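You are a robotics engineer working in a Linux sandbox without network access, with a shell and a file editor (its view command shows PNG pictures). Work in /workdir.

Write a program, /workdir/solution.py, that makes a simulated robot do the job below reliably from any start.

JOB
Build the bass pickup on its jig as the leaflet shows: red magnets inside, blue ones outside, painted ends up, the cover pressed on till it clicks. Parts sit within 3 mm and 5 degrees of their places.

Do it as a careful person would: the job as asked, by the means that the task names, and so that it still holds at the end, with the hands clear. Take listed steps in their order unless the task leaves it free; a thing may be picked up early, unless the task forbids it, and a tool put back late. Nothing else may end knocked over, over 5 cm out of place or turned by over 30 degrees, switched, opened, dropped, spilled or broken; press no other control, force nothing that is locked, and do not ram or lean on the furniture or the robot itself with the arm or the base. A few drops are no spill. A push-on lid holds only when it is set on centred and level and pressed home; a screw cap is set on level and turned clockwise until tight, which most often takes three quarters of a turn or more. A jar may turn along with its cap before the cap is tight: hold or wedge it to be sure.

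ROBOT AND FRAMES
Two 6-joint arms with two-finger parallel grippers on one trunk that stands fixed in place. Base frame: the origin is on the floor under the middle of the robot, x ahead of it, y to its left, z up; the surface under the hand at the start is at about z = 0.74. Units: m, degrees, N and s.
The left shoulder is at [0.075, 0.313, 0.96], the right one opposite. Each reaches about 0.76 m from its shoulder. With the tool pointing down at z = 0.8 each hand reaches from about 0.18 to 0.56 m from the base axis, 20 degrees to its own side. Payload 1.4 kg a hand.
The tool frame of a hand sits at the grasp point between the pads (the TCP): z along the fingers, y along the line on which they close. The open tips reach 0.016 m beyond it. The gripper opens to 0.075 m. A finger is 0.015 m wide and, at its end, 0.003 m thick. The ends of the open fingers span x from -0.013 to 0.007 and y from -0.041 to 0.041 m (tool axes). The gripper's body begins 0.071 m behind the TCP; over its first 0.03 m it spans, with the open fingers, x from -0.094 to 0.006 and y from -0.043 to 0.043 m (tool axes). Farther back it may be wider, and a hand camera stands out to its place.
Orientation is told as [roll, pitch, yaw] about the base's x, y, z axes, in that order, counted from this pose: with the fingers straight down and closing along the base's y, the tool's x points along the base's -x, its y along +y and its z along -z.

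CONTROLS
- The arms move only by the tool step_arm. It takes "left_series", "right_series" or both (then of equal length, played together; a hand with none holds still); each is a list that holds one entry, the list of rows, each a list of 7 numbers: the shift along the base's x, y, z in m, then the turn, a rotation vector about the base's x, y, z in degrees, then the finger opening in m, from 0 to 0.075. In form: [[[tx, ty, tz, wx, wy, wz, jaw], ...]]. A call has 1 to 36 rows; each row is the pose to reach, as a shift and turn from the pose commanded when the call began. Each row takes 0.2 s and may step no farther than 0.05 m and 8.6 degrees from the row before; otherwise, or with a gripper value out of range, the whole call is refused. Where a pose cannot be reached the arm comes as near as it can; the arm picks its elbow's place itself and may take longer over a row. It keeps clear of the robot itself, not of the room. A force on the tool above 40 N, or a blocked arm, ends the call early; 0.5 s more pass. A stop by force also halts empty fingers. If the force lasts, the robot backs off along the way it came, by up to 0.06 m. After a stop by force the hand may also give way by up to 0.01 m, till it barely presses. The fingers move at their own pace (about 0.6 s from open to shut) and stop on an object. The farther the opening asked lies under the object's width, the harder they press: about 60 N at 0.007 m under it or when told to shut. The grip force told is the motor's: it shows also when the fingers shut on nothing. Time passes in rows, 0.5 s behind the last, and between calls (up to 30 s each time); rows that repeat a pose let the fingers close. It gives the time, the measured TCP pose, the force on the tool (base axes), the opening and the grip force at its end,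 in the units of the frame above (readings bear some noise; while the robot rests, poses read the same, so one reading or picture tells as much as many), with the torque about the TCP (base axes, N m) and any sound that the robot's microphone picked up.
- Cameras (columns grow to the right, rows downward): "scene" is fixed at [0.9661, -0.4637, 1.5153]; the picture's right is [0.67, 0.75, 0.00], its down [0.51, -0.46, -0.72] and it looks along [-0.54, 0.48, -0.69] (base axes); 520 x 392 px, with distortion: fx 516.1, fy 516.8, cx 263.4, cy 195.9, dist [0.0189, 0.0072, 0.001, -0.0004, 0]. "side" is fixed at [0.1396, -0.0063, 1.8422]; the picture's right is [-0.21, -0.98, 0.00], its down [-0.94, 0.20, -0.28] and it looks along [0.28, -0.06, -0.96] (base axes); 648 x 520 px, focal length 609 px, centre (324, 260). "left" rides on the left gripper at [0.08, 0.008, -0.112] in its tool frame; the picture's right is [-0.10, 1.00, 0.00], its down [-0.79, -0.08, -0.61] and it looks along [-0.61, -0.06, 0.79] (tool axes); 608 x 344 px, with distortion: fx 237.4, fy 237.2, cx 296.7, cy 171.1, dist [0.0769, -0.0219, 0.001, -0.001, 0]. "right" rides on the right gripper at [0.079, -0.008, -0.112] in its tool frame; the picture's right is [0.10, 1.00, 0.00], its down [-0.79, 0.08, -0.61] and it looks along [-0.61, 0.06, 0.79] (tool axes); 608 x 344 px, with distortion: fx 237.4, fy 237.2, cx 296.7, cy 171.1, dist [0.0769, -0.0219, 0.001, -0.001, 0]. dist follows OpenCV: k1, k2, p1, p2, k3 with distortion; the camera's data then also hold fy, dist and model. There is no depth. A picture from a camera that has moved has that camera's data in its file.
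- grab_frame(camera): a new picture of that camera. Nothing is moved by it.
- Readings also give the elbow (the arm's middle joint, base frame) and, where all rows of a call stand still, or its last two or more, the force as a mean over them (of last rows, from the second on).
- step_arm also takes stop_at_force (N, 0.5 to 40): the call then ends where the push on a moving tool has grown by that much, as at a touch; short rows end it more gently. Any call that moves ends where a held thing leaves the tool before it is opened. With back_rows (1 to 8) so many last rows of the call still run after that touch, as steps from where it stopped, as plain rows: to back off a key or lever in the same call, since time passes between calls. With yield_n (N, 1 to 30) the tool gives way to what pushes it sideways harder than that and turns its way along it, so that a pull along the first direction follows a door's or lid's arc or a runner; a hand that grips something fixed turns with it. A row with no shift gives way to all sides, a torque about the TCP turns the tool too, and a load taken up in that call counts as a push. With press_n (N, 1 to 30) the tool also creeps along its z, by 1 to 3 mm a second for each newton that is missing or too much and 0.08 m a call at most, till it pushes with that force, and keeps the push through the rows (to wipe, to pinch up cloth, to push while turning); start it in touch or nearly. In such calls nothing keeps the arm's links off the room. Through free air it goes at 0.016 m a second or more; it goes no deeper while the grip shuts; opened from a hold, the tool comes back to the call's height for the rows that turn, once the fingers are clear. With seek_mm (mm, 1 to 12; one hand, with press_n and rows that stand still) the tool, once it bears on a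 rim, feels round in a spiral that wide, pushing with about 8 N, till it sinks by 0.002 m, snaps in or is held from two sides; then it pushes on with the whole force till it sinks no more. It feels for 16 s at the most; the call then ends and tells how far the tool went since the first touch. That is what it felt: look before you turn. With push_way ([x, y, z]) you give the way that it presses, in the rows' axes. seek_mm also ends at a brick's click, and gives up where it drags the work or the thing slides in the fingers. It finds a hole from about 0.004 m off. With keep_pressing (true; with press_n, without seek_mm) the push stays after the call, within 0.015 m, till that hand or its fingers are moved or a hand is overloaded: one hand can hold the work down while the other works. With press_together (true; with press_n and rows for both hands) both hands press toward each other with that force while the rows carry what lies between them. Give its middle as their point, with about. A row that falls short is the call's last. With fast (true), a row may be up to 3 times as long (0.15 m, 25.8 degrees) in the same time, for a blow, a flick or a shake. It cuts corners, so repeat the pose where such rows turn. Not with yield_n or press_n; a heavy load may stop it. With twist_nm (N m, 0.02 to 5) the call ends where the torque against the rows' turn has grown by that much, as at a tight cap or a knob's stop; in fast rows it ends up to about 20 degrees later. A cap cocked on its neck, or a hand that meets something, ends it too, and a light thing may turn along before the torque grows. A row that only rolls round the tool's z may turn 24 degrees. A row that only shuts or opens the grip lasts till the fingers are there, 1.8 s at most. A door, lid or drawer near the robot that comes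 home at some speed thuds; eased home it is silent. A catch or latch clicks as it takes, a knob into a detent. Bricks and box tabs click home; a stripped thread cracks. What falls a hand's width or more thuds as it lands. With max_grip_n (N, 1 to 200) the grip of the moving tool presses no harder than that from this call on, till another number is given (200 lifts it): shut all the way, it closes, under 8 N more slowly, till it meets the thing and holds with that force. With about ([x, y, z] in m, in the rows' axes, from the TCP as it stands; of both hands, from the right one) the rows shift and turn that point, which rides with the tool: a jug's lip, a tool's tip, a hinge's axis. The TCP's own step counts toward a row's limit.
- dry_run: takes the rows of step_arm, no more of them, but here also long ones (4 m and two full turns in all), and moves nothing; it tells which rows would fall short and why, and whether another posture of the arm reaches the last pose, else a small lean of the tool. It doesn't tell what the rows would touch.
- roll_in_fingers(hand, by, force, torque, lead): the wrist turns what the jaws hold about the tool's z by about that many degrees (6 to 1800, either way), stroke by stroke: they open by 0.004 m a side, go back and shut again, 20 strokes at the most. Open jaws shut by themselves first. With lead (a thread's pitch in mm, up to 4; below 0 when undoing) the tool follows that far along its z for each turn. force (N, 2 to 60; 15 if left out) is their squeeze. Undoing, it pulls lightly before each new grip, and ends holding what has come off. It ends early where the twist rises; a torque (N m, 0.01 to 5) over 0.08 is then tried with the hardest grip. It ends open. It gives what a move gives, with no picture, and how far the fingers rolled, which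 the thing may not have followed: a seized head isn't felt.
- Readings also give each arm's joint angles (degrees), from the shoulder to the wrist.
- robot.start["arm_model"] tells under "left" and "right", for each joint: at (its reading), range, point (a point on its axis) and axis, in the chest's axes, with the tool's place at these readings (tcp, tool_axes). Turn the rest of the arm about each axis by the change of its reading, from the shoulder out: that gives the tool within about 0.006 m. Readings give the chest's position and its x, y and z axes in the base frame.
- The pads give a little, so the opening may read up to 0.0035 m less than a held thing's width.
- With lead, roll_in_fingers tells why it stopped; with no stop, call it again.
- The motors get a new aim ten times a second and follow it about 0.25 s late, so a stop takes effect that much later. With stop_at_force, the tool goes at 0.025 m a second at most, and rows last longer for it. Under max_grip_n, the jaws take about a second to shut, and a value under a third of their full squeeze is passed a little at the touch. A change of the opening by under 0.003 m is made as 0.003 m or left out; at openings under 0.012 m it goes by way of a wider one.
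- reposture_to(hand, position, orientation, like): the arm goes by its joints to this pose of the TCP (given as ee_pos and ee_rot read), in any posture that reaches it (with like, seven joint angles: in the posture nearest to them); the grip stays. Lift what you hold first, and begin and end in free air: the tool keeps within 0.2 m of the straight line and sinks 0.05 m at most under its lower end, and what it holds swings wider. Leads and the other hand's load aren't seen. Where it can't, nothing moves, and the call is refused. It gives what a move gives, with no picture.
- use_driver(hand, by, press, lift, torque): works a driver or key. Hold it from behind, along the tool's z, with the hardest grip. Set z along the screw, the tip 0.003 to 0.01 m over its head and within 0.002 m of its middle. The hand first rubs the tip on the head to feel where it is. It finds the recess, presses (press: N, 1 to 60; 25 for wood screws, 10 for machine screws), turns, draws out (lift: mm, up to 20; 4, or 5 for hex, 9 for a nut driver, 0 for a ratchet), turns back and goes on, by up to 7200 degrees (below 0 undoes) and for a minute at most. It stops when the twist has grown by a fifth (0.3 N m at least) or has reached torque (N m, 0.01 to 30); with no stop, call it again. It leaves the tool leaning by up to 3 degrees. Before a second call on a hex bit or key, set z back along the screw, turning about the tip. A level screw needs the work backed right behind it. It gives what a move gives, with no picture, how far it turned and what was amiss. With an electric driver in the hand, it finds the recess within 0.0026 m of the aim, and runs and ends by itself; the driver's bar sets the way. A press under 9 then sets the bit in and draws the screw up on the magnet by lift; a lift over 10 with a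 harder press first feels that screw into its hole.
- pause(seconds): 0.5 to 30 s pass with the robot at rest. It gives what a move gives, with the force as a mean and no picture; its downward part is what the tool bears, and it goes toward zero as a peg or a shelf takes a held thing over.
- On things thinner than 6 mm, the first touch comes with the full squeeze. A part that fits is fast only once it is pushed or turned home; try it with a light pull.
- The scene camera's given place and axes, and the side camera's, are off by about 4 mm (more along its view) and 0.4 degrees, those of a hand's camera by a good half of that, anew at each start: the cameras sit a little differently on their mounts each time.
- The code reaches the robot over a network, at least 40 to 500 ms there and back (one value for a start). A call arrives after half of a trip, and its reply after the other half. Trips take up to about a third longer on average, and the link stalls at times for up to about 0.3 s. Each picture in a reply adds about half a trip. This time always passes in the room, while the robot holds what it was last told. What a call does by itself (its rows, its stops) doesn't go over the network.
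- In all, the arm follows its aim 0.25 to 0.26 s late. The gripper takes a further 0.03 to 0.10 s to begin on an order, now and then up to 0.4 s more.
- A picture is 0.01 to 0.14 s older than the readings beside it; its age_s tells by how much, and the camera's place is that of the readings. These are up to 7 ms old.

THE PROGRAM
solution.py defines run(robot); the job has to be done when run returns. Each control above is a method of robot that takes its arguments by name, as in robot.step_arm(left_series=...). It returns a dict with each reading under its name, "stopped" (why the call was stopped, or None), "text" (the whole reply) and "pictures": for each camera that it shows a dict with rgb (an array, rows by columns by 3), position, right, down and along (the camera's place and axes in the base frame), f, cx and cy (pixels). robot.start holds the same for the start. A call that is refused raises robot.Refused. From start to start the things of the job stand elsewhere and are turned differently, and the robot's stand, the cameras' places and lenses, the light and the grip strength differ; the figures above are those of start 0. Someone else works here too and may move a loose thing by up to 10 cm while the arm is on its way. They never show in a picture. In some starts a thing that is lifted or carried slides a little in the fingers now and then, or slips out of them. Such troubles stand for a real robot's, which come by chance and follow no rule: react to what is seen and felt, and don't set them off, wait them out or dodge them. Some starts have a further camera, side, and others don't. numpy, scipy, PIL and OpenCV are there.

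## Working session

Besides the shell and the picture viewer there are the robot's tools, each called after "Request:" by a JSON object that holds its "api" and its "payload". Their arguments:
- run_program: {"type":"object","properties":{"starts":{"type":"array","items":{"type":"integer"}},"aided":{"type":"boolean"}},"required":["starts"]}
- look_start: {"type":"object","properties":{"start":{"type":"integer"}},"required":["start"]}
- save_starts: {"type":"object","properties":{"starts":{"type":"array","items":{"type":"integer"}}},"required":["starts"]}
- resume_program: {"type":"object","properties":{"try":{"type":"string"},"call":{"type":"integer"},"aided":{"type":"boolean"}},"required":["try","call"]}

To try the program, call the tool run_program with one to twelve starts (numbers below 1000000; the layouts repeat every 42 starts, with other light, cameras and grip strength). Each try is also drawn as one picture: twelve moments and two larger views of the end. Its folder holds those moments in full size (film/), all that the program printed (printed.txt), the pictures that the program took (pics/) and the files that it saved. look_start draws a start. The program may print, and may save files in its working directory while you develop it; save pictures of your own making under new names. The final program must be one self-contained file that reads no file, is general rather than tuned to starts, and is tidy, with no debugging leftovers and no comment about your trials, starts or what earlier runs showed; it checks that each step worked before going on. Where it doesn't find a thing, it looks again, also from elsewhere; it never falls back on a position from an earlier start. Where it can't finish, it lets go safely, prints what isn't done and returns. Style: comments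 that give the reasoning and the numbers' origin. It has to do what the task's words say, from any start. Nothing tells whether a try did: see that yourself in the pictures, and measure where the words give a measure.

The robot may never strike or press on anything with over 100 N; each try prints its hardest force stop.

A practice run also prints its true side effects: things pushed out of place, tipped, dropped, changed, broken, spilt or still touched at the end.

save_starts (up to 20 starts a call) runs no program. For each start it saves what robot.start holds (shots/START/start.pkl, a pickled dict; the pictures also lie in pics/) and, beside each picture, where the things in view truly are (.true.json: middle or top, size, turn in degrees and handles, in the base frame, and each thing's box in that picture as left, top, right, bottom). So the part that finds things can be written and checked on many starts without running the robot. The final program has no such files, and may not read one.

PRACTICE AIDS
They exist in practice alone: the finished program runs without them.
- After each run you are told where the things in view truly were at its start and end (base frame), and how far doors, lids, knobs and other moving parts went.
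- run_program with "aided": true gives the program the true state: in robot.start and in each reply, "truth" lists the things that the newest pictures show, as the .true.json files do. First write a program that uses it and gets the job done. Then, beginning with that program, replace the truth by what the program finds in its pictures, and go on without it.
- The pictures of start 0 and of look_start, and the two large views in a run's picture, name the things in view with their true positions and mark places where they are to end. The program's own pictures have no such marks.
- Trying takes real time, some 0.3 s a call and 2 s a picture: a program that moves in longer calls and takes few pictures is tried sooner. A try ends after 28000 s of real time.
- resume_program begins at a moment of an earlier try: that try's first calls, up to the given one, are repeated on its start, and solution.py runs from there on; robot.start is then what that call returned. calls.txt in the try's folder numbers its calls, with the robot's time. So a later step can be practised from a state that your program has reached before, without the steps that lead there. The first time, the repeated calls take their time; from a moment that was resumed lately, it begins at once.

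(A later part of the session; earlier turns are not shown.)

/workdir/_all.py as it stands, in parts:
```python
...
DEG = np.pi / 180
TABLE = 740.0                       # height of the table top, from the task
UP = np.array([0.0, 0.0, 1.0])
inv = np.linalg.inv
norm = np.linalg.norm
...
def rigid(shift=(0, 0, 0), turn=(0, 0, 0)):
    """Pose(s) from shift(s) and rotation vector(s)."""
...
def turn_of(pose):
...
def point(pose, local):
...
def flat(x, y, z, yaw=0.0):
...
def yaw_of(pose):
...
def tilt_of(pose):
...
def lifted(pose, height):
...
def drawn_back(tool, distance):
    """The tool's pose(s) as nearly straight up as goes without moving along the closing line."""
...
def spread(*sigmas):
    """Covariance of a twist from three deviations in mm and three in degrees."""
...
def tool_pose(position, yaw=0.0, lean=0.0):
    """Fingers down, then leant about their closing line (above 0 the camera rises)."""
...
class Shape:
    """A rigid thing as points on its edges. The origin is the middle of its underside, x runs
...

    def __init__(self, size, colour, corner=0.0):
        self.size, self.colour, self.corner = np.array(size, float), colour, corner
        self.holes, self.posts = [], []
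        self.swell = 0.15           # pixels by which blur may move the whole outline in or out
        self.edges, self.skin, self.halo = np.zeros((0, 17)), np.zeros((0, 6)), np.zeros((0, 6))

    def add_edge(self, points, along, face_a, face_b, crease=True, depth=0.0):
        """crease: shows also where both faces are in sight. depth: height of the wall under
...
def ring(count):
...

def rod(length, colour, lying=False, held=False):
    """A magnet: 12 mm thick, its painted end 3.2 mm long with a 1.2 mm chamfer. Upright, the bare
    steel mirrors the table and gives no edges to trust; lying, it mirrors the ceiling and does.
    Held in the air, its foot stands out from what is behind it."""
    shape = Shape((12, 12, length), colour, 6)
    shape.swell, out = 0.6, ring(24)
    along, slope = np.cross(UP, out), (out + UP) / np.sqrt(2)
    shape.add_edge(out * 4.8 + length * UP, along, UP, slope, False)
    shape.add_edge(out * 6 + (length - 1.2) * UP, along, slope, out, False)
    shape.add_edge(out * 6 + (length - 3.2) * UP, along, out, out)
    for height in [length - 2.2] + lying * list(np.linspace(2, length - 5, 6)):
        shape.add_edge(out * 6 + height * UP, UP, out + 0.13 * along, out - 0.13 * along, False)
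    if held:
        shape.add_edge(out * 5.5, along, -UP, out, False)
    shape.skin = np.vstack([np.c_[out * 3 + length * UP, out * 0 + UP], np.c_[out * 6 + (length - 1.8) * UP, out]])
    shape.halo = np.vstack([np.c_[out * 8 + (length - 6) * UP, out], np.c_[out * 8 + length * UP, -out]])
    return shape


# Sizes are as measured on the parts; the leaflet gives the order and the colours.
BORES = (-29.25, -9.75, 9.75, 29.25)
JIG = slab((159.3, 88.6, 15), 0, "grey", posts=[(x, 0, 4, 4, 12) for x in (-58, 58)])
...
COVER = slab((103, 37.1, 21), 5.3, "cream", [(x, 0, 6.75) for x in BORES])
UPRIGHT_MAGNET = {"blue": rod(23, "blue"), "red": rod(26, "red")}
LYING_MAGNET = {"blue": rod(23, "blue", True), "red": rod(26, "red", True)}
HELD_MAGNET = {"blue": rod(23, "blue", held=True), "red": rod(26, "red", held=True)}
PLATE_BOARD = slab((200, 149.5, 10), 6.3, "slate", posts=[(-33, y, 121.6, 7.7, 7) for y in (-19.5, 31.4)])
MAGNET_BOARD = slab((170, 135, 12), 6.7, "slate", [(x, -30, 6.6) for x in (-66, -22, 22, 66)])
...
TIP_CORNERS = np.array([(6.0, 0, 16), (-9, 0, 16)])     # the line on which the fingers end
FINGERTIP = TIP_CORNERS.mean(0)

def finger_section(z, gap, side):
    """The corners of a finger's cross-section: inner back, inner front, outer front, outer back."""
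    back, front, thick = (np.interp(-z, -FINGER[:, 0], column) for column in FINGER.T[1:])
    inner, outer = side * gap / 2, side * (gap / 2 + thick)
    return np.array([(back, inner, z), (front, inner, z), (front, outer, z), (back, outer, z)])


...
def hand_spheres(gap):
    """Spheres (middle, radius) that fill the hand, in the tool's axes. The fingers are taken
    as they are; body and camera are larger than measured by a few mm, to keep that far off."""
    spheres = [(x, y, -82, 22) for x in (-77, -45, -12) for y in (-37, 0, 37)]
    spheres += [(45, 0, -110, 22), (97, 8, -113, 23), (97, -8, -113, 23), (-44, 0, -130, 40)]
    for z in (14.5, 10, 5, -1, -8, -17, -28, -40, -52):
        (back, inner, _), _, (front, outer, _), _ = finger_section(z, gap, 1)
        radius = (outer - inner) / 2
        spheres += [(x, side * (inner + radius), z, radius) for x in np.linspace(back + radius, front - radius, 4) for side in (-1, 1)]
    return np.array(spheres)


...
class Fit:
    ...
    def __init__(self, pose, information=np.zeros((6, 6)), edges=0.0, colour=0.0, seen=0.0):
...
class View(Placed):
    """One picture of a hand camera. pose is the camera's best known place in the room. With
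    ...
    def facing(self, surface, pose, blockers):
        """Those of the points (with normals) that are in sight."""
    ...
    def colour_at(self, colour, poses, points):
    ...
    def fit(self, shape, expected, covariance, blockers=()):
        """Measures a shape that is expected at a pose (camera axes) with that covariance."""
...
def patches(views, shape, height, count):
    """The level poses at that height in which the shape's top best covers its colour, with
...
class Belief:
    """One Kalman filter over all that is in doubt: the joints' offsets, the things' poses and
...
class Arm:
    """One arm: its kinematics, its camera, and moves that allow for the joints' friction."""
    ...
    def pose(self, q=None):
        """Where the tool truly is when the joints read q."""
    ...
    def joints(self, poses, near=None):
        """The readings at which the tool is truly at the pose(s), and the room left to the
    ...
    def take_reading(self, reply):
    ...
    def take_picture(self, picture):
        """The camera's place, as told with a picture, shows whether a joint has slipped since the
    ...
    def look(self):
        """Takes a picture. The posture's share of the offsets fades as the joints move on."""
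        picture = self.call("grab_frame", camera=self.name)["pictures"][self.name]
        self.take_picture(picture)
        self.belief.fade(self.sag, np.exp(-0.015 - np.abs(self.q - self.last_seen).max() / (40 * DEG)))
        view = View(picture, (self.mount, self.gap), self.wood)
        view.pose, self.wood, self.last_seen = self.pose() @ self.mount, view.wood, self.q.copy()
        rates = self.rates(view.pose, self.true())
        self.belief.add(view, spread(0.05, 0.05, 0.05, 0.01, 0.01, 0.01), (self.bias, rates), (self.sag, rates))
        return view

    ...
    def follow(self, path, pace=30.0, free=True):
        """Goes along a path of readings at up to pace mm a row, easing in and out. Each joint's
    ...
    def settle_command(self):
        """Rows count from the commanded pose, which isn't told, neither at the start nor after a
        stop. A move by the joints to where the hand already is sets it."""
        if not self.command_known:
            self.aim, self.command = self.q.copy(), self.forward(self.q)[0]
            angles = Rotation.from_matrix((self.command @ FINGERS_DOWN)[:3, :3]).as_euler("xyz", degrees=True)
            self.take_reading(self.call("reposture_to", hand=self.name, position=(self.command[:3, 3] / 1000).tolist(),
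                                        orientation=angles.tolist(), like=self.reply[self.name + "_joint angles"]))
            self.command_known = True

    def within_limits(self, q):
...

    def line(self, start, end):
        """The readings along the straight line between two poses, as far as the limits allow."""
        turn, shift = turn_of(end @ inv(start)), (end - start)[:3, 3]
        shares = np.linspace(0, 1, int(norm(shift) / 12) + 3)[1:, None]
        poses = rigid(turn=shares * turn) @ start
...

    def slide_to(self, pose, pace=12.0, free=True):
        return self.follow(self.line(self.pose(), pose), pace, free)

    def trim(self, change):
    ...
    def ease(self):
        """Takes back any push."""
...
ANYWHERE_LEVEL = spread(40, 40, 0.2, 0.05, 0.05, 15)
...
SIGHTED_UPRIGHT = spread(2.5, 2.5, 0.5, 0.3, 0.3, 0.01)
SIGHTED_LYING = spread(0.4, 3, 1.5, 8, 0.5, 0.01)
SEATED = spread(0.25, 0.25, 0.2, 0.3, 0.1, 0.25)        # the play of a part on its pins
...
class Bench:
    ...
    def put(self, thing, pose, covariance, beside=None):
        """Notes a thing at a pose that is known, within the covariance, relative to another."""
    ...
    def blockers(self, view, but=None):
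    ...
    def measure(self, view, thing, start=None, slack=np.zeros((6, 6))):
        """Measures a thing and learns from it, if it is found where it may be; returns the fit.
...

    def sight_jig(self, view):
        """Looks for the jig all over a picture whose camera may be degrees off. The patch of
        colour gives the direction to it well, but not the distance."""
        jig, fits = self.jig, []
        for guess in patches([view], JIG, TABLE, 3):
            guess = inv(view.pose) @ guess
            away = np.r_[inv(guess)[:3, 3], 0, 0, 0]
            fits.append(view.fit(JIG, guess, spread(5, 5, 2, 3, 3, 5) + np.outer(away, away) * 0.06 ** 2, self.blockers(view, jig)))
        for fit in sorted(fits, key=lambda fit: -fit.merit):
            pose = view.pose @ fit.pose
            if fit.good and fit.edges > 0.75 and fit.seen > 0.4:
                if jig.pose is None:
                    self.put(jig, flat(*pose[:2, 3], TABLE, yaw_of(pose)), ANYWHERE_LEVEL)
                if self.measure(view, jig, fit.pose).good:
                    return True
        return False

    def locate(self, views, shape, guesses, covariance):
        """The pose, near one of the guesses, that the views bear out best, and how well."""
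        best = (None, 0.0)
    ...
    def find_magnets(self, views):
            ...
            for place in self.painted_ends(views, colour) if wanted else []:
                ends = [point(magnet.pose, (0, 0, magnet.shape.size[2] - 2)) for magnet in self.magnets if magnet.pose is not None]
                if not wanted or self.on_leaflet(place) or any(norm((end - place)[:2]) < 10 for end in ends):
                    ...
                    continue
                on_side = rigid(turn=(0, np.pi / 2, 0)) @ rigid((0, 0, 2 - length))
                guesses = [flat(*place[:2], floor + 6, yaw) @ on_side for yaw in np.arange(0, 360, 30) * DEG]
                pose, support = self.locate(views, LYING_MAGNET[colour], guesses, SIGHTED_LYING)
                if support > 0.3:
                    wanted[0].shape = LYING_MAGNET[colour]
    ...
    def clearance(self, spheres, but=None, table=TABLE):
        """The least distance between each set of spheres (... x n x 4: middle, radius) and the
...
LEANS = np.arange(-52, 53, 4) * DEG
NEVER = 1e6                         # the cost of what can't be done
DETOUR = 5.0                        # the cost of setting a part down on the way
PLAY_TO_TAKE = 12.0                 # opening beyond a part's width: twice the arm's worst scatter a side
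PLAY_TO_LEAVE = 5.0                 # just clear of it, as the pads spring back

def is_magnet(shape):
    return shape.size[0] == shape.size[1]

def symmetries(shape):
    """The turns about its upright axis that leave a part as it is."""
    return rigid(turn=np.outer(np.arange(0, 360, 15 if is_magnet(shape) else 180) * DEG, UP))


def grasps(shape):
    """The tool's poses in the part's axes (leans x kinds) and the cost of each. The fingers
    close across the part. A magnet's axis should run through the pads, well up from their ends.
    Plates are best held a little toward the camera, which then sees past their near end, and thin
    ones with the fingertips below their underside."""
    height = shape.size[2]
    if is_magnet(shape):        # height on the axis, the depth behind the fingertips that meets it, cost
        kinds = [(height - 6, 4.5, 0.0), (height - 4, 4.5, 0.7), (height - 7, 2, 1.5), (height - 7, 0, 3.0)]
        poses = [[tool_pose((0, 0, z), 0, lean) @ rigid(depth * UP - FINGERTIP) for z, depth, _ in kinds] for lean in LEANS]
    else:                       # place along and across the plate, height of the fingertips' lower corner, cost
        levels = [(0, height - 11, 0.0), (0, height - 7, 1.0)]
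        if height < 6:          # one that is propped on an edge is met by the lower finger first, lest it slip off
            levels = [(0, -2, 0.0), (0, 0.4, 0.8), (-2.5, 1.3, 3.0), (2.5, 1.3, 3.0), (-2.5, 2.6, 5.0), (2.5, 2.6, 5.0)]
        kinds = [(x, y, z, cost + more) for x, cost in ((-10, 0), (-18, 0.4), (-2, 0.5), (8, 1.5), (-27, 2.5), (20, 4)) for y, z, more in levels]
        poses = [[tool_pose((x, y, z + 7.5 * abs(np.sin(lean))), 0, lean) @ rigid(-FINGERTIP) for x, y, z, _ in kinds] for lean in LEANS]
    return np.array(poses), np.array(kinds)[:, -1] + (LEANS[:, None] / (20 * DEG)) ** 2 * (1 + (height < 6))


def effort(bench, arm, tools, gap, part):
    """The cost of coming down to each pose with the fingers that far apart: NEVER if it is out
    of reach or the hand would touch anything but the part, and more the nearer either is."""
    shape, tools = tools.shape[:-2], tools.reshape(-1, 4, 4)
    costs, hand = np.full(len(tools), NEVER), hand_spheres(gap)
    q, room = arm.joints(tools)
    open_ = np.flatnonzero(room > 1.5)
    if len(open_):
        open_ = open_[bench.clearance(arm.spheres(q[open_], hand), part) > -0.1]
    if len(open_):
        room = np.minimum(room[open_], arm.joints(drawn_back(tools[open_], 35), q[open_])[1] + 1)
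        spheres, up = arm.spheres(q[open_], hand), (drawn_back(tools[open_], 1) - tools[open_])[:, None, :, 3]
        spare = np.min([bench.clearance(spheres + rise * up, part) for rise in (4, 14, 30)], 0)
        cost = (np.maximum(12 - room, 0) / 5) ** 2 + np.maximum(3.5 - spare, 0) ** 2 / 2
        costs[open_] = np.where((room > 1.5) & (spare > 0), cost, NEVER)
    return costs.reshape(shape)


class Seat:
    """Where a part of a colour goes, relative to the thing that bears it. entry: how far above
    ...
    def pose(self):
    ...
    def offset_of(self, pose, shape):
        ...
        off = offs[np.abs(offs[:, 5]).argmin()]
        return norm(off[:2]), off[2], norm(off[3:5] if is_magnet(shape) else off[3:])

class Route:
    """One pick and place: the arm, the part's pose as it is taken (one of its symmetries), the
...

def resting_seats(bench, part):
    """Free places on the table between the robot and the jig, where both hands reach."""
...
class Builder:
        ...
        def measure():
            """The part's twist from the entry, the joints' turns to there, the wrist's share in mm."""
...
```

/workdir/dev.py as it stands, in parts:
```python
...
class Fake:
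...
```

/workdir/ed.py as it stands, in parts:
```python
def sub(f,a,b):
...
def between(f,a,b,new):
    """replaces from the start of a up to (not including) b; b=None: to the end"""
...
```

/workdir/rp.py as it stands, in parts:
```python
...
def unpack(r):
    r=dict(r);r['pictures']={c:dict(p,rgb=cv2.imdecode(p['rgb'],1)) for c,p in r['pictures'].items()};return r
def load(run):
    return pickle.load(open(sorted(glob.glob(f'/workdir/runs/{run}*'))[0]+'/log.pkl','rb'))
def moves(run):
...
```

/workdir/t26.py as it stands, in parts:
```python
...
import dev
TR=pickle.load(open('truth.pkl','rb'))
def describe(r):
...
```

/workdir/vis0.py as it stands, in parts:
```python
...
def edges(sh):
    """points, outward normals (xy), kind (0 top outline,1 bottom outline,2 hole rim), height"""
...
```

```bash
cd /workdir && cat > t30.py <<'E'
"""jig candidates in the first views of runs, with halo stats"""
from rp import *
TR=pickle.load(open('truth.pkl','rb'))
import re as _re
for d in sorted(glob.glob('runs/02[456]_*')):
    s=int(d.split('start')[1]);L=pickle.load(open(d+'/log.pkl','rb'));r=Fake(unpack(L[0][2]));B=Belief();A={h:Arm(r,h,B) for h in('left','right')};n=0
    for k,(name,kw,rep) in enumerate(L[1:16],1):
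        if name=='grab_frame':
            a=A[kw['camera']];pic=unpack(rep)['pictures'][a.name];a.take_picture(pic);v=View(pic,(a.mount,a.gap),a.wood);v.pose=a.pose()@a.mount;a.wood=v.wood
            for g in patches([v],JIG,TABLE,3):
                g=inv(v.pose)@g;away=np.r_[inv(g)[:3,3],0,0,0]
                f=v.fit(JIG,g,spread(5,5,2,3,3,5)+np.outer(away,away)*0.06**2)
                if f.good:
                    P=v.pose@f.pose;e=norm((P-TR[s%42]['jig'])[:2,3]);h=v.facing(JIG.halo,f.pose,())
                    print(d[5:],k,'TRUE ' if e<40 else 'false',f'e{f.edges:.2f} c{f.colour:.2f} s{f.seen:.2f} wood{v.colour_at("wood",f.pose,h):.2f} grey{v.colour_at("grey",f.pose,h):.2f} off{e:.0f} z{P[2,3]-TABLE:.0f} tilt{tilt_of(P)/DEG:.0f} yaw{yaw_of(P)/DEG:.0f}',flush=True)
        else:
            for a in A.values():a.take_reading(rep)
E
timeout 550 python3 t30.py > v/t30.txt; grep false v/t30.txt; grep TRUE v/t30.txt | awk '{print $1,$2,$4,$5,$6,$7,$8,$9,$10,$11}' | cut -c1-90
```

```text
024_start0 3 false e0.75 c0.95 s0.66 wood0.54 grey0.41 off176 z-35 tilt6 yaw-88
024_start0 5 false e0.86 c0.99 s0.54 wood0.93 grey0.00 off252 z-42 tilt7 yaw-90
024_start0 5 false e0.68 c0.80 s0.61 wood0.50 grey0.21 off188 z-11 tilt2 yaw-92
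024_start0 7 false e0.55 c0.90 s0.65 wood0.07 grey0.62 off530 z-68 tilt10 yaw-93
024_start0 11 false e0.69 c0.66 s0.58 wood0.54 grey0.40 off428 z-13 tilt8 yaw-135
024_start0 11 false e0.84 c0.77 s0.64 wood0.54 grey0.22 off155 z8 tilt7 yaw-100
024_start0 13 false e0.60 c0.90 s0.78 wood0.26 grey0.37 off232 z3 tilt6 yaw-91
024_start0 13 false e0.70 c0.95 s0.57 wood0.50 grey0.37 off245 z-28 tilt6 yaw-87
024_start0 15 false e0.69 c0.97 s0.77 wood0.47 grey0.45 off182 z-11 tilt11 yaw-87
024_start0 15 false e0.59 c0.89 s0.95 wood0.26 grey0.50 off204 z-1 tilt4 yaw-90
025_start0 3 false e0.75 c0.95 s0.66 wood0.54 grey0.41 off176 z-35 tilt6 yaw-88
025_start0 5 false e0.94 c0.99 s0.54 wood0.94 grey0.00 off252 z-43 tilt7 yaw-90
025_start0 5 false e0.63 c0.80 s0.63 wood0.48 grey0.22 off199 z-16 tilt3 yaw-91
025_start0 11 false e0.74 c0.75 s0.55 wood0.61 grey0.32 off289 z29 tilt2 yaw-137
025_start0 11 false e0.69 c0.80 s0.61 wood0.65 grey0.16 off128 z28 tilt3 yaw-89
025_start0 13 false e0.63 c0.89 s0.82 wood0.26 grey0.44 off235 z3 tilt1 yaw-89
025_start0 13 false e0.95 c0.97 s0.36 wood0.61 grey0.14 off222 z-5 tilt2 yaw-179
025_start0 15 false e0.66 c0.96 s0.79 wood0.49 grey0.45 off181 z-9 tilt11 yaw-88
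025_start0 15 false e0.55 c0.91 s0.96 wood0.29 grey0.52 off252 z-22 tilt2 yaw-88
025_start1 3 false e0.60 c0.82 s0.78 wood0.52 grey0.18 off174 z14 tilt10 yaw-84
025_start1 5 false e0.58 c0.97 s0.76 wood0.13 grey0.66 off144 z89 tilt10 yaw-91
025_start1 11 false e0.61 c0.86 s0.64 wood0.47 grey0.40 off121 z-28 tilt5 yaw-92
025_start4 7 false e0.63 c0.71 s0.93 wood0.47 grey0.22 off65 z3 tilt2 yaw-91
025_start4 11 false e0.72 c0.96 s0.60 wood0.51 grey0.33 off148 z4 tilt3 yaw-89
025_start4 11 false e0.81 c0.98 s0.51 wood0.63 grey0.32 off126 z0 tilt3 yaw-92
025_start4 13 false e0.98 c0.99 s0.40 wood0.46 grey0.09 off196 z-7 tilt1 yaw-93
026_start11 5 false e0.65 c0.82 s0.74 wood0.37 grey0.27 off216 z-7 tilt5 yaw-99
026_start11 5 false e1.00 c0.99 s0.45 wood0.27 grey0.05 off234 z-41 tilt10 yaw-92
026_start11 7 false e0.59 c0.92 s0.70 wood0.49 grey0.44 off136 z-10 tilt9 yaw-98
026_start11 11 false e0.76 c0.96 s0.62 wood0.59 grey0.38 off193 z-20 tilt6 yaw-97
026_start11 11 false e0.87 c0.96 s0.49 wood0.74 grey0.20 off166 z-2 tilt8 yaw-94
026_start11 13 false e0.96 c0.99 s0.46 wood0.39 grey0.14 off236 z-10 tilt2 yaw-96
026_start11 13 false e0.63 c0.93 s0.72 wood0.31 grey0.36 off311 z-37 tilt6 yaw-92
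026_start11 15 false e0.93 c0.99 s0.93 wood0.86 grey0.00 off47 z4 tilt3 yaw-97
026_start11 15 false e0.65 c0.98 s0.67 wood0.54 grey0.40 off216 z-19 tilt13 yaw-95
026_start14 3 false e0.76 c0.93 s0.57 wood0.49 grey0.26 off202 z-26 tilt3 yaw-85
026_start14 3 false e0.60 c0.63 s1.00 wood0.30 grey0.22 off176 z4 tilt6 yaw-174
026_start14 11 false e0.56 c1.00 s0.73 wood0.35 grey0.50 off352 z30 tilt6 yaw-136
026_start14 11 false e0.65 c0.75 s0.55 wood0.52 grey0.44 off357 z-8 tilt7 yaw-135
026_start2 3 false e0.78 c0.86 s0.49 wood0.63 grey0.10 off355 z-2 tilt5 yaw-45
026_start2 3 false e0.98 c1.00 s0.33 wood0.88 grey0.00 off118 z-11 tilt6 yaw178
026_start2 3 false e0.63 c0.49 s0.62 wood0.67 grey0.03 off170 z41 tilt6 yaw-95
026_start2 5 false e0.92 c1.00 s0.28 wood0.21 grey0.00 off94 z45 tilt12 yaw-5
026_start2 5 false e0.82 c0.99 s0.26 wood0.67 grey0.00 off407 z-9 tilt15 yaw-15
026_start2 9 false e0.75 c0.52 s0.49 wood0.55 grey0.13 off164 z-0 tilt4 yaw178
026_start2 9 false e0.58 c0.65 s0.29 wood0.00 grey0.00 off382 z4 tilt2 yaw-82
026_start2 13 false e0.79 c0.50 s0.50 wood0.50 grey0.08 off158 z1 tilt3 yaw179
026_start20 3 false e0.79 c0.97 s0.57 wood0.80 grey0.16 off136 z-23 tilt6 yaw-91
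026_start20 3 false e0.67 c0.85 s0.67 wood0.53 grey0.27 off80 z-1 tilt4 yaw-88
026_start20 5 false e0.56 c0.85 s0.67 wood0.38 grey0.20 off170 z-10 tilt6 yaw-89
026_start20 7 false e0.67 c0.93 s0.71 wood0.51 grey0.39 off153 z-27 tilt6 yaw-91
026_start20 11 false e0.61 c0.88 s0.82 wood0.49 grey0.36 off136 z7 tilt9 yaw-88
026_start20 13 false e0.78 c0.86 s0.47 wood0.45 grey0.05 off200 z-24 tilt6 yaw-88
026_start20 15 false e0.72 c0.98 s0.70 wood0.51 grey0.41 off151 z-28 tilt9 yaw-87
026_start22 3 false e0.69 c1.00 s0.57 wood0.38 grey0.36 off62 z3 tilt3 yaw-94
026_start22 3 false e0.66 c0.85 s0.66 wood0.55 grey0.25 off71 z38 tilt6 yaw-92
026_start22 5 false e0.86 c1.00 s0.38 wood0.43 grey0.22 off160 z31 tilt6 yaw-91
026_start22 5 false e0.64 c0.80 s0.71 wood0.43 grey0.23 off141 z7 tilt5 yaw-99
026_start22 13 false e0.80 c0.99 s0.45 wood0.48 grey0.28 off218 z-7 tilt5 yaw-178
026_start22 15 false e0.66 c0.95 s0.71 wood0.50 grey0.37 off135 z-2 tilt6 yaw-88
026_start29 3 false e0.63 c0.86 s0.49 wood0.56 grey0.27 off163 z-11 tilt7 yaw-6
026_start29 5 false e0.57 c0.86 s0.76 wood0.38 grey0.24 off156 z14 tilt5 yaw-94
026_start29 11 false e0.73 c0.94 s0.72 wood0.54 grey0.42 off176 z-29 tilt7 yaw-86
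026_start29 11 false e0.71 c1.00 s0.48 wood0.57 grey0.41 off427 z2 tilt1 yaw-140
026_start29 13 false e0.98 c0.80 s0.43 wood0.50 grey0.10 off186 z-2 tilt1 yaw-89
026_start3 3 false e0.77 c0.59 s0.66 wood0.36 grey0.05 off153 z-2 tilt4 yaw174
026_start3 5 false e0.89 c0.99 s0.49 wood0.38 grey0.16 off195 z11 tilt3 yaw-89
026_start3 5 false e0.59 c0.79 s0.64 wood0.52 grey0.17 off171 z10 tilt2 yaw-93
026_start3 7 false e0.65 c0.95 s0.73 wood0.46 grey0.42 off167 z-17 tilt10 yaw-90
026_start3 11 false e0.63 c0.96 s0.66 wood0.51 grey0.40 off150 z0 tilt0 yaw-89
026_start3 11 false e0.73 c0.83 s0.49 wood0.69 grey0.18 off250 z27 tilt3 yaw-139
026_start3 13 false e0.59 c0.87 s0.75 wood0.28 grey0.39 off163 z9 tilt2 yaw-89
026_start3 15 false e0.60 c0.96 s0.70 wood0.52 grey0.36 off135 z-6 tilt7 yaw-88
026_start36 3 false e0.82 c0.88 s0.61 wood0.43 grey0.39 off209 z-39 tilt6 yaw-94
026_start36 3 false e0.82 c0.60 s0.53 wood0.57 grey0.34 off408 z-1 tilt16 yaw-45
026_start36 5 false e0.74 c0.99 s0.47 wood0.35 grey0.01 off205 z-16 tilt3 yaw-93
026_start36 5 false e0.61 c0.99 s0.52 wood0.28 grey0.28 off283 z-29 tilt5 yaw177
026_start36 7 false e0.56 c0.76 s0.87 wood0.35 grey0.22 off174 z-12 tilt2 yaw-56
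026_start36 11 false e0.75 c0.76 s0.59 wood0.53 grey0.36 off177 z-11 tilt4 yaw-98
026_start36 11 false e0.89 c0.76 s0.43 wood0.78 grey0.13 off187 z-35 tilt5 yaw-92
026_start36 13 false e0.57 c0.93 s0.70 wood0.27 grey0.37 off282 z-23 tilt6 yaw-93
026_start36 13 false e0.93 c0.94 s0.42 wood0.46 grey0.16 off203 z-4 tilt2 yaw-91
026_start36 15 false e0.56 c0.93 s0.88 wood0.30 grey0.31 off231 z-1 tilt6 yaw-115
026_start38 3 false e0.59 c0.83 s0.89 wood0.32 grey0.28 off168 z21 tilt11 yaw-81
026_start38 11 false e0.63 c0.96 s0.65 wood0.34 grey0.41 off171 z-12 tilt2 yaw-92
026_start38 13 false e0.57 c0.75 s1.00 wood0.35 grey0.21 off69 z5 tilt2 yaw-93
026_start38 13 false e0.96 c0.98 s0.43 wood0.43 grey0.08 off192 z-1 tilt1 yaw-91
026_start4 5 false e0.58 c0.95 s0.52 wood0.35 grey0.27 off226 z1 tilt2 yaw179
026_start4 7 false e0.60 c0.72 s0.93 wood0.45 grey0.21 off64 z3 tilt2 yaw-90
026_start4 11 false e0.74 c0.94 s0.60 wood0.51 grey0.32 off146 z6 tilt3 yaw-89
026_start4 11 false e0.92 c0.95 s0.51 wood0.63 grey0.30 off144 z-12 tilt7 yaw-92
026_start4 13 false e0.98 c0.97 s0.41 wood0.46 grey0.07 off195 z-6 tilt1 yaw-93
026_start5 3 false e0.55 c0.82 s0.92 wood0.31 grey0.31 off58 z4 tilt4 yaw-89
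026_start5 5 false e0.55 c0.70 s0.91 wood0.18 grey0.28 off221 z12 tilt3 yaw-87
026_start5 11 false e0.71 c1.00 s0.58 wood0.41 grey0.47 off403 z7 tilt3 yaw-139
026_start5 11 false e0.75 c0.92 s0.62 wood0.41 grey0.29 off143 z15 tilt4 yaw-92
026_start9 3 false e0.56 c0.97 s0.72 wood0.29 grey0.33 off188 z-4 tilt7 yaw-82
026_start9 3 false e0.57 c1.00 s0.45 wood0.41 grey0.37 off141 z-6 tilt1 yaw-88
026_start9 5 false e0.66 c0.90 s0.60 wood0.38 grey0.01 off182 z-6 tilt4 yaw-89
026_start9 11 false e0.67 c0.95 s0.63 wood0.48 grey0.30 off164 z-6 tilt3 yaw-91
026_start9 11 false e0.74 c1.00 s0.40 wood0.55 grey0.31 off378 z1 tilt3 yaw-139
026_start9 13 false e0.75 c0.98 s0.43 wood0.50 grey0.09 off186 z0 tilt1 yaw-89
026_start9 13 false e0.61 c0.94 s0.73 wood0.28 grey0.36 off264 z-29 tilt7 yaw-88
026_start9 15 false e0.65 c0.98 s0.64 wood0.55 grey0.39 off164 z-21 tilt10 yaw-86
026_start9 15 false e0.59 c0.93 s0.90 wood0.26 grey0.33 off237 z-18 tilt7 yaw-113
024_start0 3 e0.99 c1.00 s0.79 wood0.88 grey0.00 off8 z1 tilt1
024_start0 5 e0.98 c1.00 s0.76 wood0.93 grey0.00 off5 z1 tilt1
024_start0 7 e0.92 c1.00 s0.82 wood0.79 grey0.09 off9 z0 tilt1
024_start0 11 e0.99 c1.00 s0.76 wood0.91 grey0.00 off14 z6 tilt2
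024_start0 13 e0.97 c0.98 s0.77 wood0.91 grey0.00 off4 z11 tilt2
024_start0 15 e0.95 c0.97 s0.92 wood0.84 grey0.00 off4 z10 tilt2
025_start0 3 e0.99 c1.00 s0.79 wood0.88 grey0.00 off8 z1 tilt1
025_start0 5 e0.95 c1.00 s0.76 wood0.95 grey0.00 off5 z0 tilt1
025_start0 7 e0.91 c1.00 s0.81 wood0.80 grey0.09 off9 z-0 tilt1
025_start0 11 e0.99 c1.00 s0.74 wood0.91 grey0.00 off14 z6 tilt2
025_start0 13 e0.97 c0.98 s0.77 wood0.90 grey0.00 off4 z12 tilt2
025_start0 15 e0.94 c0.97 s0.93 wood0.87 grey0.00 off4 z10 tilt2
025_start1 3 e1.00 c1.00 s0.93 wood0.92 grey0.00 off11 z-4 tilt2
025_start1 5 e0.97 c0.99 s0.87 wood0.88 grey0.00 off22 z-6 tilt2
025_start1 7 e0.90 c0.99 s0.81 wood0.90 grey0.00 off37 z-12 tilt2
025_start1 11 e0.98 c1.00 s0.87 wood0.91 grey0.00 off23 z-16 tilt5
025_start1 13 e0.97 c0.97 s0.80 wood0.94 grey0.00 off15 z-11 tilt7
025_start1 15 e0.94 c0.97 s0.92 wood0.92 grey0.00 off3 z-0 tilt7
025_start4 3 e0.99 c1.00 s0.93 wood0.90 grey0.00 off7 z6 tilt2
025_start4 5 e0.92 c1.00 s0.81 wood0.74 grey0.00 off16 z4 tilt2
025_start4 7 e0.91 c0.95 s0.82 wood0.80 grey0.00 off4 z7 tilt1
025_start4 11 e0.97 c1.00 s0.77 wood0.91 grey0.00 off10 z-5 tilt1
025_start4 13 e0.93 c0.99 s0.83 wood0.98 grey0.00 off14 z-4 tilt2
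025_start4 15 e0.93 c0.98 s0.93 wood0.95 grey0.00 off16 z-2 tilt2
026_start11 3 e0.99 c1.00 s0.56 wood0.83 grey0.00 off17 z7 tilt3
026_start11 3 e0.95 c0.75 s0.39 wood0.81 grey0.00 off37 z22 tilt6
026_start11 5 e1.00 c1.00 s0.76 wood0.91 grey0.00 off4 z3 tilt3
026_start11 7 e0.91 c0.99 s0.83 wood0.88 grey0.00 off10 z-7 tilt3
026_start11 11 e1.00 c1.00 s0.68 wood0.92 grey0.00 off15 z9 tilt4
026_start11 13 e0.92 c0.99 s0.75 wood0.97 grey0.00 off35 z11 tilt4
026_start14 3 e0.97 c0.99 s0.67 wood0.91 grey0.00 off5 z1 tilt2
026_start14 5 e0.93 c0.99 s0.79 wood0.86 grey0.00 off9 z3 tilt2
026_start14 7 e0.95 c0.99 s0.88 wood0.85 grey0.00 off17 z7 tilt2
026_start14 11 e1.00 c1.00 s0.77 wood0.93 grey0.00 off12 z1 tilt3
026_start14 13 e0.98 c0.98 s0.77 wood0.98 grey0.00 off12 z1 tilt3
026_start14 15 e0.96 c0.98 s0.94 wood0.96 grey0.00 off25 z-7 tilt3
026_start20 3 e0.92 c0.98 s0.74 wood0.85 grey0.00 off34 z20 tilt9
026_start20 5 e0.96 c0.99 s0.78 wood0.93 grey0.00 off12 z-11 tilt4
026_start20 7 e0.91 c0.96 s0.84 wood0.92 grey0.00 off12 z-10 tilt4
026_start20 11 e0.99 c1.00 s0.88 wood0.94 grey0.00 off7 z2 tilt1
026_start20 13 e0.97 c0.99 s0.82 wood0.98 grey0.00 off9 z2 tilt1
026_start20 15 e0.94 c1.00 s0.90 wood0.95 grey0.00 off16 z-1 tilt1
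026_start22 3 e0.96 c1.00 s0.81 wood0.80 grey0.00 off10 z1 tilt3
026_start22 5 e0.92 c1.00 s0.82 wood0.80 grey0.05 off8 z-6 tilt2
026_start22 7 e0.90 c0.92 s0.83 wood0.65 grey0.13 off19 z-12 tilt3
026_start22 11 e0.93 c1.00 s0.88 wood0.84 grey0.00 off7 z1 tilt1
026_start22 13 e0.87 c0.99 s0.79 wood0.87 grey0.00 off10 z7 tilt2
026_start22 15 e0.89 c0.99 s0.92 wood0.86 grey0.00 off13 z9 tilt1
026_start29 3 e1.00 c1.00 s0.93 wood0.84 grey0.00 off5 z-2 tilt2
026_start29 5 e0.94 c1.00 s0.85 wood0.91 grey0.00 off7 z0 tilt2
026_start29 7 e0.93 c0.97 s0.85 wood0.88 grey0.03 off8 z4 tilt2
026_start29 11 e0.98 c1.00 s0.82 wood0.92 grey0.00 off4 z0 tilt2
026_start29 13 e0.98 c0.98 s0.82 wood0.97 grey0.00 off5 z1 tilt2
026_start29 15 e0.95 c0.97 s0.92 wood0.84 grey0.00 off10 z-4 tilt2
026_start3 3 e0.94 c1.00 s0.57 wood0.69 grey0.03 off16 z1 tilt4
026_start3 5 e0.97 c1.00 s0.77 wood0.86 grey0.00 off4 z4 tilt2
026_start3 7 e0.92 c0.98 s0.83 wood0.82 grey0.01 off5 z1 tilt2
026_start3 11 e0.95 c1.00 s0.76 wood0.88 grey0.00 off4 z-0 tilt1
026_start3 13 e0.96 c0.94 s0.81 wood0.73 grey0.00 off2 z-3 tilt2
026_start3 15 e0.89 c1.00 s0.93 wood0.84 grey0.00 off9 z1 tilt1
026_start36 3 e0.99 c1.00 s0.75 wood0.79 grey0.00 off20 z7 tilt5
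026_start36 5 e0.99 c1.00 s0.76 wood0.82 grey0.00 off9 z7 tilt5
026_start36 7 e0.91 c0.98 s0.83 wood0.83 grey0.00 off5 z-2 tilt5
026_start36 11 e0.93 c1.00 s0.70 wood0.89 grey0.00 off9 z8 tilt3
026_start36 13 e0.93 c0.98 s0.74 wood0.94 grey0.00 off11 z13 tilt3
026_start36 15 e0.98 c0.98 s0.92 wood0.92 grey0.00 off19 z9 tilt3
026_start38 3 e0.99 c1.00 s0.91 wood0.69 grey0.20 off5 z1 tilt1
026_start38 5 e0.92 c1.00 s0.82 wood0.69 grey0.11 off5 z3 tilt1
026_start38 7 e0.76 c0.94 s0.95 wood0.51 grey0.23 off3 z-11 tilt4
026_start38 11 e0.99 c1.00 s0.72 wood0.74 grey0.03 off4 z3 tilt2
026_start38 13 e0.98 c0.99 s0.76 wood0.72 grey0.00 off8 z7 tilt1
026_start38 15 e0.94 c0.99 s0.93 wood0.85 grey0.00 off14 z3 tilt1
026_start4 3 e0.99 c1.00 s0.93 wood0.90 grey0.00 off7 z6 tilt2
026_start4 5 e0.99 c1.00 s0.79 wood0.83 grey0.00 off8 z9 tilt2
026_start4 7 e0.91 c0.96 s0.81 wood0.80 grey0.00 off4 z7 tilt1
026_start4 11 e0.97 c1.00 s0.76 wood0.90 grey0.00 off10 z-5 tilt1
026_start4 13 e0.97 c0.98 s0.83 wood0.98 grey0.00 off14 z-3 tilt2
026_start4 15 e0.96 c0.98 s0.93 wood0.94 grey0.00 off15 z-2 tilt2
026_start5 3 e0.99 c0.98 s0.95 wood0.70 grey0.00 off11 z6 tilt2
026_start5 5 e0.94 c0.95 s0.82 wood0.70 grey0.00 off13 z9 tilt3
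026_start5 7 e0.93 c0.77 s0.89 wood0.55 grey0.17 off4 z8 tilt2
026_start5 11 e0.93 c1.00 s0.77 wood0.79 grey0.00 off6 z-2 tilt1
026_start5 13 e0.85 c0.99 s0.83 wood0.73 grey0.00 off13 z1 tilt0
026_start5 15 e0.89 c0.99 s0.93 wood0.84 grey0.00 off21 z1 tilt1
026_start9 3 e0.98 c1.00 s0.81 wood0.89 grey0.00 off2 z-1 tilt0
026_start9 5 e0.96 c1.00 s0.80 wood0.85 grey0.00 off2 z-2 tilt1
026_start9 7 e0.91 c0.97 s0.85 wood0.84 grey0.01 off6 z0 tilt1
026_start9 11 e0.98 c1.00 s0.75 wood0.93 grey0.00 off11 z6 tilt2
026_start9 13 e0.98 c0.98 s0.77 wood0.95 grey0.00 off1 z9 tilt2
026_start9 15 e0.94 c0.99 s0.94 wood0.92 grey0.00 off8 z3 tilt2
```

```bash
cd /workdir && cp -r src src_026 && cat > e1.py <<'E'
from ed import *
# ---- shapes
sub('1','''    def __init__(self, size, colour, corner=0.0):
        self.size, self.colour, self.corner = np.array(size, float), colour, corner
        self.holes, self.posts = [], []
''','''    def __init__(self, size, colour, corner=0.0, kind="plate"):
        self.size, self.colour, self.corner = np.array(size, float), colour, corner
        self.kind = kind            # "plate", or for a magnet "upright" or "lying"
        self.holes, self.posts, self.in_air = [], [], self
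''')
between('1','def rod(','# Sizes are as measured','''def rod(length, colour, foot_shows=False, sides_show=False):
    """A magnet: 12 mm thick, its painted end 3.2 mm long with a 1.2 mm chamfer."""
    shape = Shape((12, 12, length), colour, 6, "upright")
    shape.swell, out = 0.6, ring(24)
    along, slope = np.cross(UP, out), (out + UP) / np.sqrt(2)
    shape.add_edge(out * 4.8 + length * UP, along, UP, slope, False)
    shape.add_edge(out * 6 + (length - 1.2) * UP, along, slope, out, False)
    shape.add_edge(out * 6 + (length - 3.2) * UP, along, out, out)
    for height in [length - 2.2] + sides_show * list(np.linspace(2, length - 5, 6)):
        shape.add_edge(out * 6 + height * UP, UP, out + 0.13 * along, out - 0.13 * along, False)
    if foot_shows:
        shape.add_edge(out * 5.5, along, -UP, out, False)
    shape.skin = np.vstack([np.c_[out * 3 + length * UP, out * 0 + UP], np.c_[out * 6 + (length - 1.8) * UP, out]])
    shape.halo = np.vstack([np.c_[out * 8 + (length - 6) * UP, out], np.c_[out * 8 + length * UP, -out]])
    return shape


def upright_rod(length, colour):
    """Upright, the bare steel mirrors the table and gives no edges to trust. In the air its
    foot stands out from what is behind it."""
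    shape = rod(length, colour)
    shape.in_air = rod(length, colour, foot_shows=True)
    return shape


def lying_rod(length, colour):
    """On its side, with the painted end toward -x, it mirrors the ceiling and its sides show."""
    shape, pose = rod(length, colour, sides_show=True), rigid((length / 2, 0, 6), (0, -np.pi / 2, 0))
    shape.size, shape.corner, shape.kind = shape.size[::-1], 0.0, "lying"
    for table in (shape.edges[:, :15], shape.skin, shape.halo):
        table[:] = (table.reshape(-1, 3) @ pose[:3, :3].T).reshape(table.shape)
        table[:, :3] += pose[:3, 3]
    return shape


''')
between('1','UPRIGHT_MAGNET = ','PLATE_BOARD =','''UPRIGHT_MAGNET = {"blue": upright_rod(23, "blue"), "red": upright_rod(26, "red")}
LYING_MAGNET = {"blue": lying_rod(23, "blue"), "red": lying_rod(26, "red")}
''')
sub('1','(97, 8, -113, 23), (97, -8, -113, 23)','(97, 8, -113, 28), (97, -8, -113, 28)')

# ---- arm
between('3','    def line(self','    def slide_to','''    def within_reach(self, pose):
        """The pose, drawn toward the shoulder as far as it takes to reach it with ease."""
        poses = rigid(np.outer(np.linspace(0, 0.5, 26), (self.points[0] - pose[:3, 3]) * (1, 1, 0))) @ pose
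        return poses[(self.joints(poses)[1] > 7).argmax()]

    def line(self, start, end):
        """The readings along the straight line between two poses, without those that take a
        straight elbow, and as far as the limits allow."""
        turn, shift = turn_of(end @ inv(start)), (end - start)[:3, 3]
        shares = np.linspace(0, 1, int(norm(shift) / 12) + 3)[1:, None]
        poses = rigid(turn=shares * turn) @ start
        poses[:, :3, 3] = start[:3, 3] + shares * shift
        q, room = self.joints(poses)
        return self.within_limits(q[(room > -99) & (q[:, 2] > 20 * DEG)])

''')
sub('3','''    def slide_to(self, pose, pace=12.0, free=True):
        return self.follow(self.line(self.pose(), pose), pace, free)
''','''    def slide_to(self, pose, pace=12.0, free=True):
        return self.follow(np.vstack([self.q, self.line(self.pose(), pose)]), pace, free)
''')
sub('3','''        """Rows count from the commanded pose, which isn't told, neither at the start nor after a
        stop. A move by the joints to where the hand already is sets it."""''','''        """Rows count from the commanded pose, which isn't told, neither at the start nor after a
        stop of either arm. A move by the joints to where the hand already is sets it."""''')

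# ---- bench
sub('4','SIGHTED_LYING = spread(0.4, 3, 1.5, 8, 0.5, 0.01)','SIGHTED_LYING = spread(1.5, 2, 0.4, 0.01, 0.5, 8)')
between('4','    def sight_jig','    def locate','''    def sight_jig(self, view):
        """Looks for the jig all over a picture whose camera may be degrees off. The patch of
        colour gives the direction to it well, but not the distance. A corner of the leaflet or
        of a board can pass for a corner of the jig, so at first most of it must show, amid wood."""
        jig, fits = self.jig, []
        for guess in patches([view], JIG, TABLE, 3):
            guess = inv(view.pose) @ guess
            away = np.r_[inv(guess)[:3, 3], 0, 0, 0]
            fits.append(view.fit(JIG, guess, spread(5, 5, 2, 3, 3, 5) + np.outer(away, away) * 0.06 ** 2, self.blockers(view, jig)))
        for fit in sorted(fits, key=lambda fit: -fit.edges * fit.seen):
            if fit.good and fit.edges > 0.75 and fit.seen > 0.4:
                pose, wood = view.pose @ fit.pose, view.colour_at("wood", fit.pose, view.facing(JIG.halo, fit.pose, ()))
                if jig.pose is None and fit.edges > 0.85 and fit.seen > 0.65 and wood > 0.6:
                    self.put(jig, flat(*pose[:2, 3], TABLE, yaw_of(pose)), ANYWHERE_LEVEL)
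                if jig.pose is not None and self.measure(view, jig, fit.pose).good:
                    return True
        return False

''')
sub('4','''ends = [point(magnet.pose, (0, 0, magnet.shape.size[2] - 2)) for magnet in self.magnets if magnet.pose is not None]''',
 '''ends = [point(magnet.pose, magnet.shape.skin[:, :3].mean(0)) for magnet in self.magnets if magnet.pose is not None]''')
sub('4','''                on_side = rigid(turn=(0, np.pi / 2, 0)) @ rigid((0, 0, 2 - length))
                guesses = [flat(*place[:2], floor + 6, yaw) @ on_side for yaw in np.arange(0, 360, 30) * DEG]
                pose, support = self.locate(views, LYING_MAGNET[colour], guesses, SIGHTED_LYING)
''','''                guesses = [flat(*place[:2], floor, yaw) @ flat(length / 2 - 2, 0, 0) for yaw in np.arange(0, 360, 30) * DEG]
                pose, support = self.locate(views, LYING_MAGNET[colour], guesses, SIGHTED_LYING)
''')

# ---- plan
between('5','def is_magnet','class Seat','''def symmetries(shape):
    """The turns about its upright axis that leave a part as it is."""
    return rigid(turn=np.outer(np.arange(0, 360, {"plate": 180, "upright": 15, "lying": 360}[shape.kind]) * DEG, UP))


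def grasps(shape):
    """The tool's poses in the part's axes (leans x kinds) and the cost of each. The fingers
    close across the part."""
    length, _, height = shape.size
    if shape.kind == "upright":
        # Its axis should run through the pads, well up from their ends. Leant back, the camera
        # sees magnet and bore from the side, and their depth only badly.
        # Kinds: height on the axis, the depth behind the fingertips that meets it, cost.
        kinds = [(height - 6, 4.5, 0.0), (height - 4, 4.5, 0.7), (height - 7, 2, 1.5), (height - 7, 0, 3.0)]
        poses = [[tool_pose((0, 0, z), 0, lean) @ rigid(depth * UP - FINGERTIP) for z, depth, _ in kinds] for lean in LEANS]
        leaning = (LEANS / DEG - 4) / np.where(LEANS > 4 * DEG, 22, 12)
    elif shape.kind == "lying":
        # It is taken near its painted end, so that the hand stays off the table once it stands.
        # Kinds: place of the fingertips' lower corner along it, yaw, cost.
        kinds = [(x - length / 2, yaw, cost) for x, cost in ((3, 1.0), (6, 0.0), (11, 0.3)) for yaw in (0, np.pi)]
        poses = [[tool_pose((x, 0, 0.8), yaw, lean) @ rigid(-lower_corner(lean)) for x, yaw, _ in kinds] for lean in LEANS]
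        leaning = LEANS / DEG / 30
    else:
        # Plates are best held a little toward the camera, which then sees past their near end, and
        # thin ones with the fingertips below their underside. One that is propped on an edge is
        # met by the lower finger first, lest it slip off.
        # Kinds: place along and across the plate, height of the fingertips' lower corner, cost.
        levels = [(0, height - 11, 0.0), (0, height - 7, 1.0)]
        if height < 6:
            levels = [(0, -2, 0.0), (0, 0.4, 0.8), (-2.5, 1.3, 3.0), (2.5, 1.3, 3.0), (-2.5, 2.6, 5.0), (2.5, 2.6, 5.0)]
        kinds = [(x, y, z, cost + more) for x, cost in ((-10, 0), (-18, 0.4), (-2, 0.5), (8, 1.5), (-27, 2.5), (20, 4)) for y, z, more in levels]
        poses = [[tool_pose((x, y, z + 7.5 * abs(np.sin(lean))), 0, lean) @ rigid(-FINGERTIP) for x, y, z, _ in kinds] for lean in LEANS]
        leaning = LEANS / DEG / (14 if height < 6 else 20)
    return np.array(poses), np.array(kinds)[:, -1] + leaning[:, None] ** 2


def effort(bench, arm, tools, gap, part):
    """The cost of coming down to each pose with the fingers that far apart: NEVER if it is out
    of reach or the hand would touch anything but the part, and more the nearer either is. The
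    last degrees of room are dear, as a closer look may move the goal by some mm."""
    shape, tools = tools.shape[:-2], tools.reshape(-1, 4, 4)
    costs, hand = np.full(len(tools), NEVER), hand_spheres(gap)
    q, room = arm.joints(tools)
    open_ = np.flatnonzero(room > 1.5)
    if len(open_):
        open_ = open_[bench.clearance(arm.spheres(q[open_], hand), part) > -0.1]
    if len(open_):
        room = np.minimum(room[open_], arm.joints(drawn_back(tools[open_], 35), q[open_])[1] + 1)
        spheres, up = arm.spheres(q[open_], hand), (drawn_back(tools[open_], 1) - tools[open_])[:, None, :, 3]
        spare = np.min([bench.clearance(spheres + rise * up, part) for rise in (4, 14, 30)], 0)
        cost = (np.maximum(12 - room, 0) / 5) ** 2 + np.maximum(6.5 - room, 0) ** 2 + np.maximum(3.5 - spare, 0) ** 2 / 2
        costs[open_] = np.where((room > 1.5) & (spare > 0), cost, NEVER)
    return costs.reshape(shape)


''')
sub('1','''def finger_section(''','''def lower_corner(lean):
    return TIP_CORNERS[1 * (lean > 0)]


def finger_section(''')
sub('5','norm(off[3:5] if is_magnet(shape) else off[3:])','norm(off[3:5] if shape.kind == "upright" else off[3:])')
between('5','def resting_seats',None,'''def table_seats(bench, part, posture=np.eye(4)):
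    """Free places on the table between the robot and the jig, where both hands reach."""
    places = np.array([(x, y, TABLE) for x in range(310, 480, 20) for y in range(-160, 161, 20)], float)
    spare = bench.clearance(np.c_[places + 5 * UP, np.zeros(len(places))][:, None], part, table=0)
    costs = norm(places[:, :2] - (400, 0), axis=1) - 2 * np.minimum(spare, 90)
    costs[spare < min(part.shape.size[0] / 2 + 20, spare.max())] = NEVER
    yaws, seats = np.arange(0, 360 / len(symmetries(part.shape)), 45) * DEG, []
    for _ in range(3):
        if costs.min() < NEVER:
            place = places[costs.argmin()]
            costs[norm(places - place, axis=1) < 70] = NEVER
            seats += [Seat(part.shape.colour, bench.jig, inv(bench.jig.pose) @ flat(*place, yaw) @ posture) for yaw in yaws]
    return seats


def goals(bench, part, seats):
    """Where a part is to go next. A lying magnet is first stood on the table. The hand can lean
    by under 40 degrees either way there, so the magnet is let go 14 degrees short of upright,
    on its foot's rim. It would topple from 23 degrees on; from 14 it rights itself."""
    if part.shape.kind == "lying":
        return table_seats(bench, part, rigid(turn=(0, 76 * DEG, 0)) @ flat(-part.shape.size[0] / 2, 0, 0))
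    return [seat for seat in seats if seat.colour == part.shape.colour]


def plan(bench, arms, parts, seats, chance):
    """The cheapest way to bring one of the parts to a seat of its colour. Where no grasp suits
    both ends, the route ends on the table, from where the part can be taken anew or by the other
    hand. chance(shape) gives random costs, so that a route that failed isn't simply repeated."""
    def costs(arm, part, pose, play):       # symmetries x leans x kinds
        tools = (pose @ symmetries(part.shape))[:, None, None] @ grasps(part.shape)[0]
        return effort(bench, arm, tools, part.shape.size[1] + play, part)

    def best(arm, part, total, seat):
        turn, lean, kind = np.unravel_index(total.argmin(), total.shape)
        return Route(total.min(), arm, part, symmetries(part.shape)[turn], grasps(part.shape)[0][lean, kind], seat)

    takes, puts, routes, ends = {}, {}, [], {part: goals(bench, part, seats) for part in parts}
    for part in parts:
        for arm in arms:
            take = costs(arm, part, part.pose, PLAY_TO_TAKE) + grasps(part.shape)[1]
            takes[arm, part] = take + chance(take.shape)
            for seat in ends[part]:
                if (arm, seat) not in puts:
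                    puts[arm, seat] = costs(arm, part, lifted(seat.pose, seat.drop), PLAY_TO_LEAVE).min(0)
                routes.append(best(arm, part, takes[arm, part] + puts[arm, seat], seat))
    if min(route.cost for route in routes) > DETOUR + 2:
        part = min(takes, key=lambda pair: takes[pair].min())[1]
        for rest in table_seats(bench, part):
            there = {arm: costs(arm, part, rest.pose, PLAY_TO_TAKE).min(0) for arm in arms}
            onward = min((there[arm] + grasps(part.shape)[1] + puts[arm, seat]).min() for arm in arms for seat in ends[part])
            # Setting down goes with any grasp of a lean if it goes with the highest.
            down = {arm: cost if part.shape.kind == "lying" else cost.min(1, keepdims=True) for arm, cost in there.items()}
            routes += [best(arm, part, takes[arm, part] + down[arm] + onward + DETOUR, rest) for arm in arms]
    return min(routes, key=lambda route: route.cost)
''')
E
python3 e1.py && grep -n "is_magnet\|HELD_MAGNET\|resting_seats" src/*.py
```

```text
src/6_job.py:128:        expected, doubt = inv(arm.mount) @ arm.gripped, MAGNET_GRIPPED if is_magnet(shape) else JUST_GRIPPED
src/6_job.py:129:        bores = [(seat.base.shape, inv(view.pose) @ seat.base.pose) for seat in self.open_seats()[:1] if is_magnet(shape)]
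src/6_job.py:137:        if fit.edges < 0.5 and not is_magnet(shape):
src/6_job.py:156:                     1.8 if is_magnet(part.shape) else 4, 3)
src/6_job.py:170:        part.shape = HELD_MAGNET.get(part.shape.colour, part.shape)
src/6_job.py:226:        bench.put(part, pose, MAGNET_LEFT if is_magnet(part.shape) else JUST_LEFT, seat.base)
src/6_job.py:260:        reach = 0 if is_magnet(shape) else shape.size[0] / 2 - 6
src/6_job.py:356:                elif above > (4 if is_magnet(part.shape) else 1.8):
src/6_job.py:383:                    self.deliver(arm, min(resting_seats(self.bench, arm.load), key=lambda seat: self.way_down(arm, seat)[0]))
```

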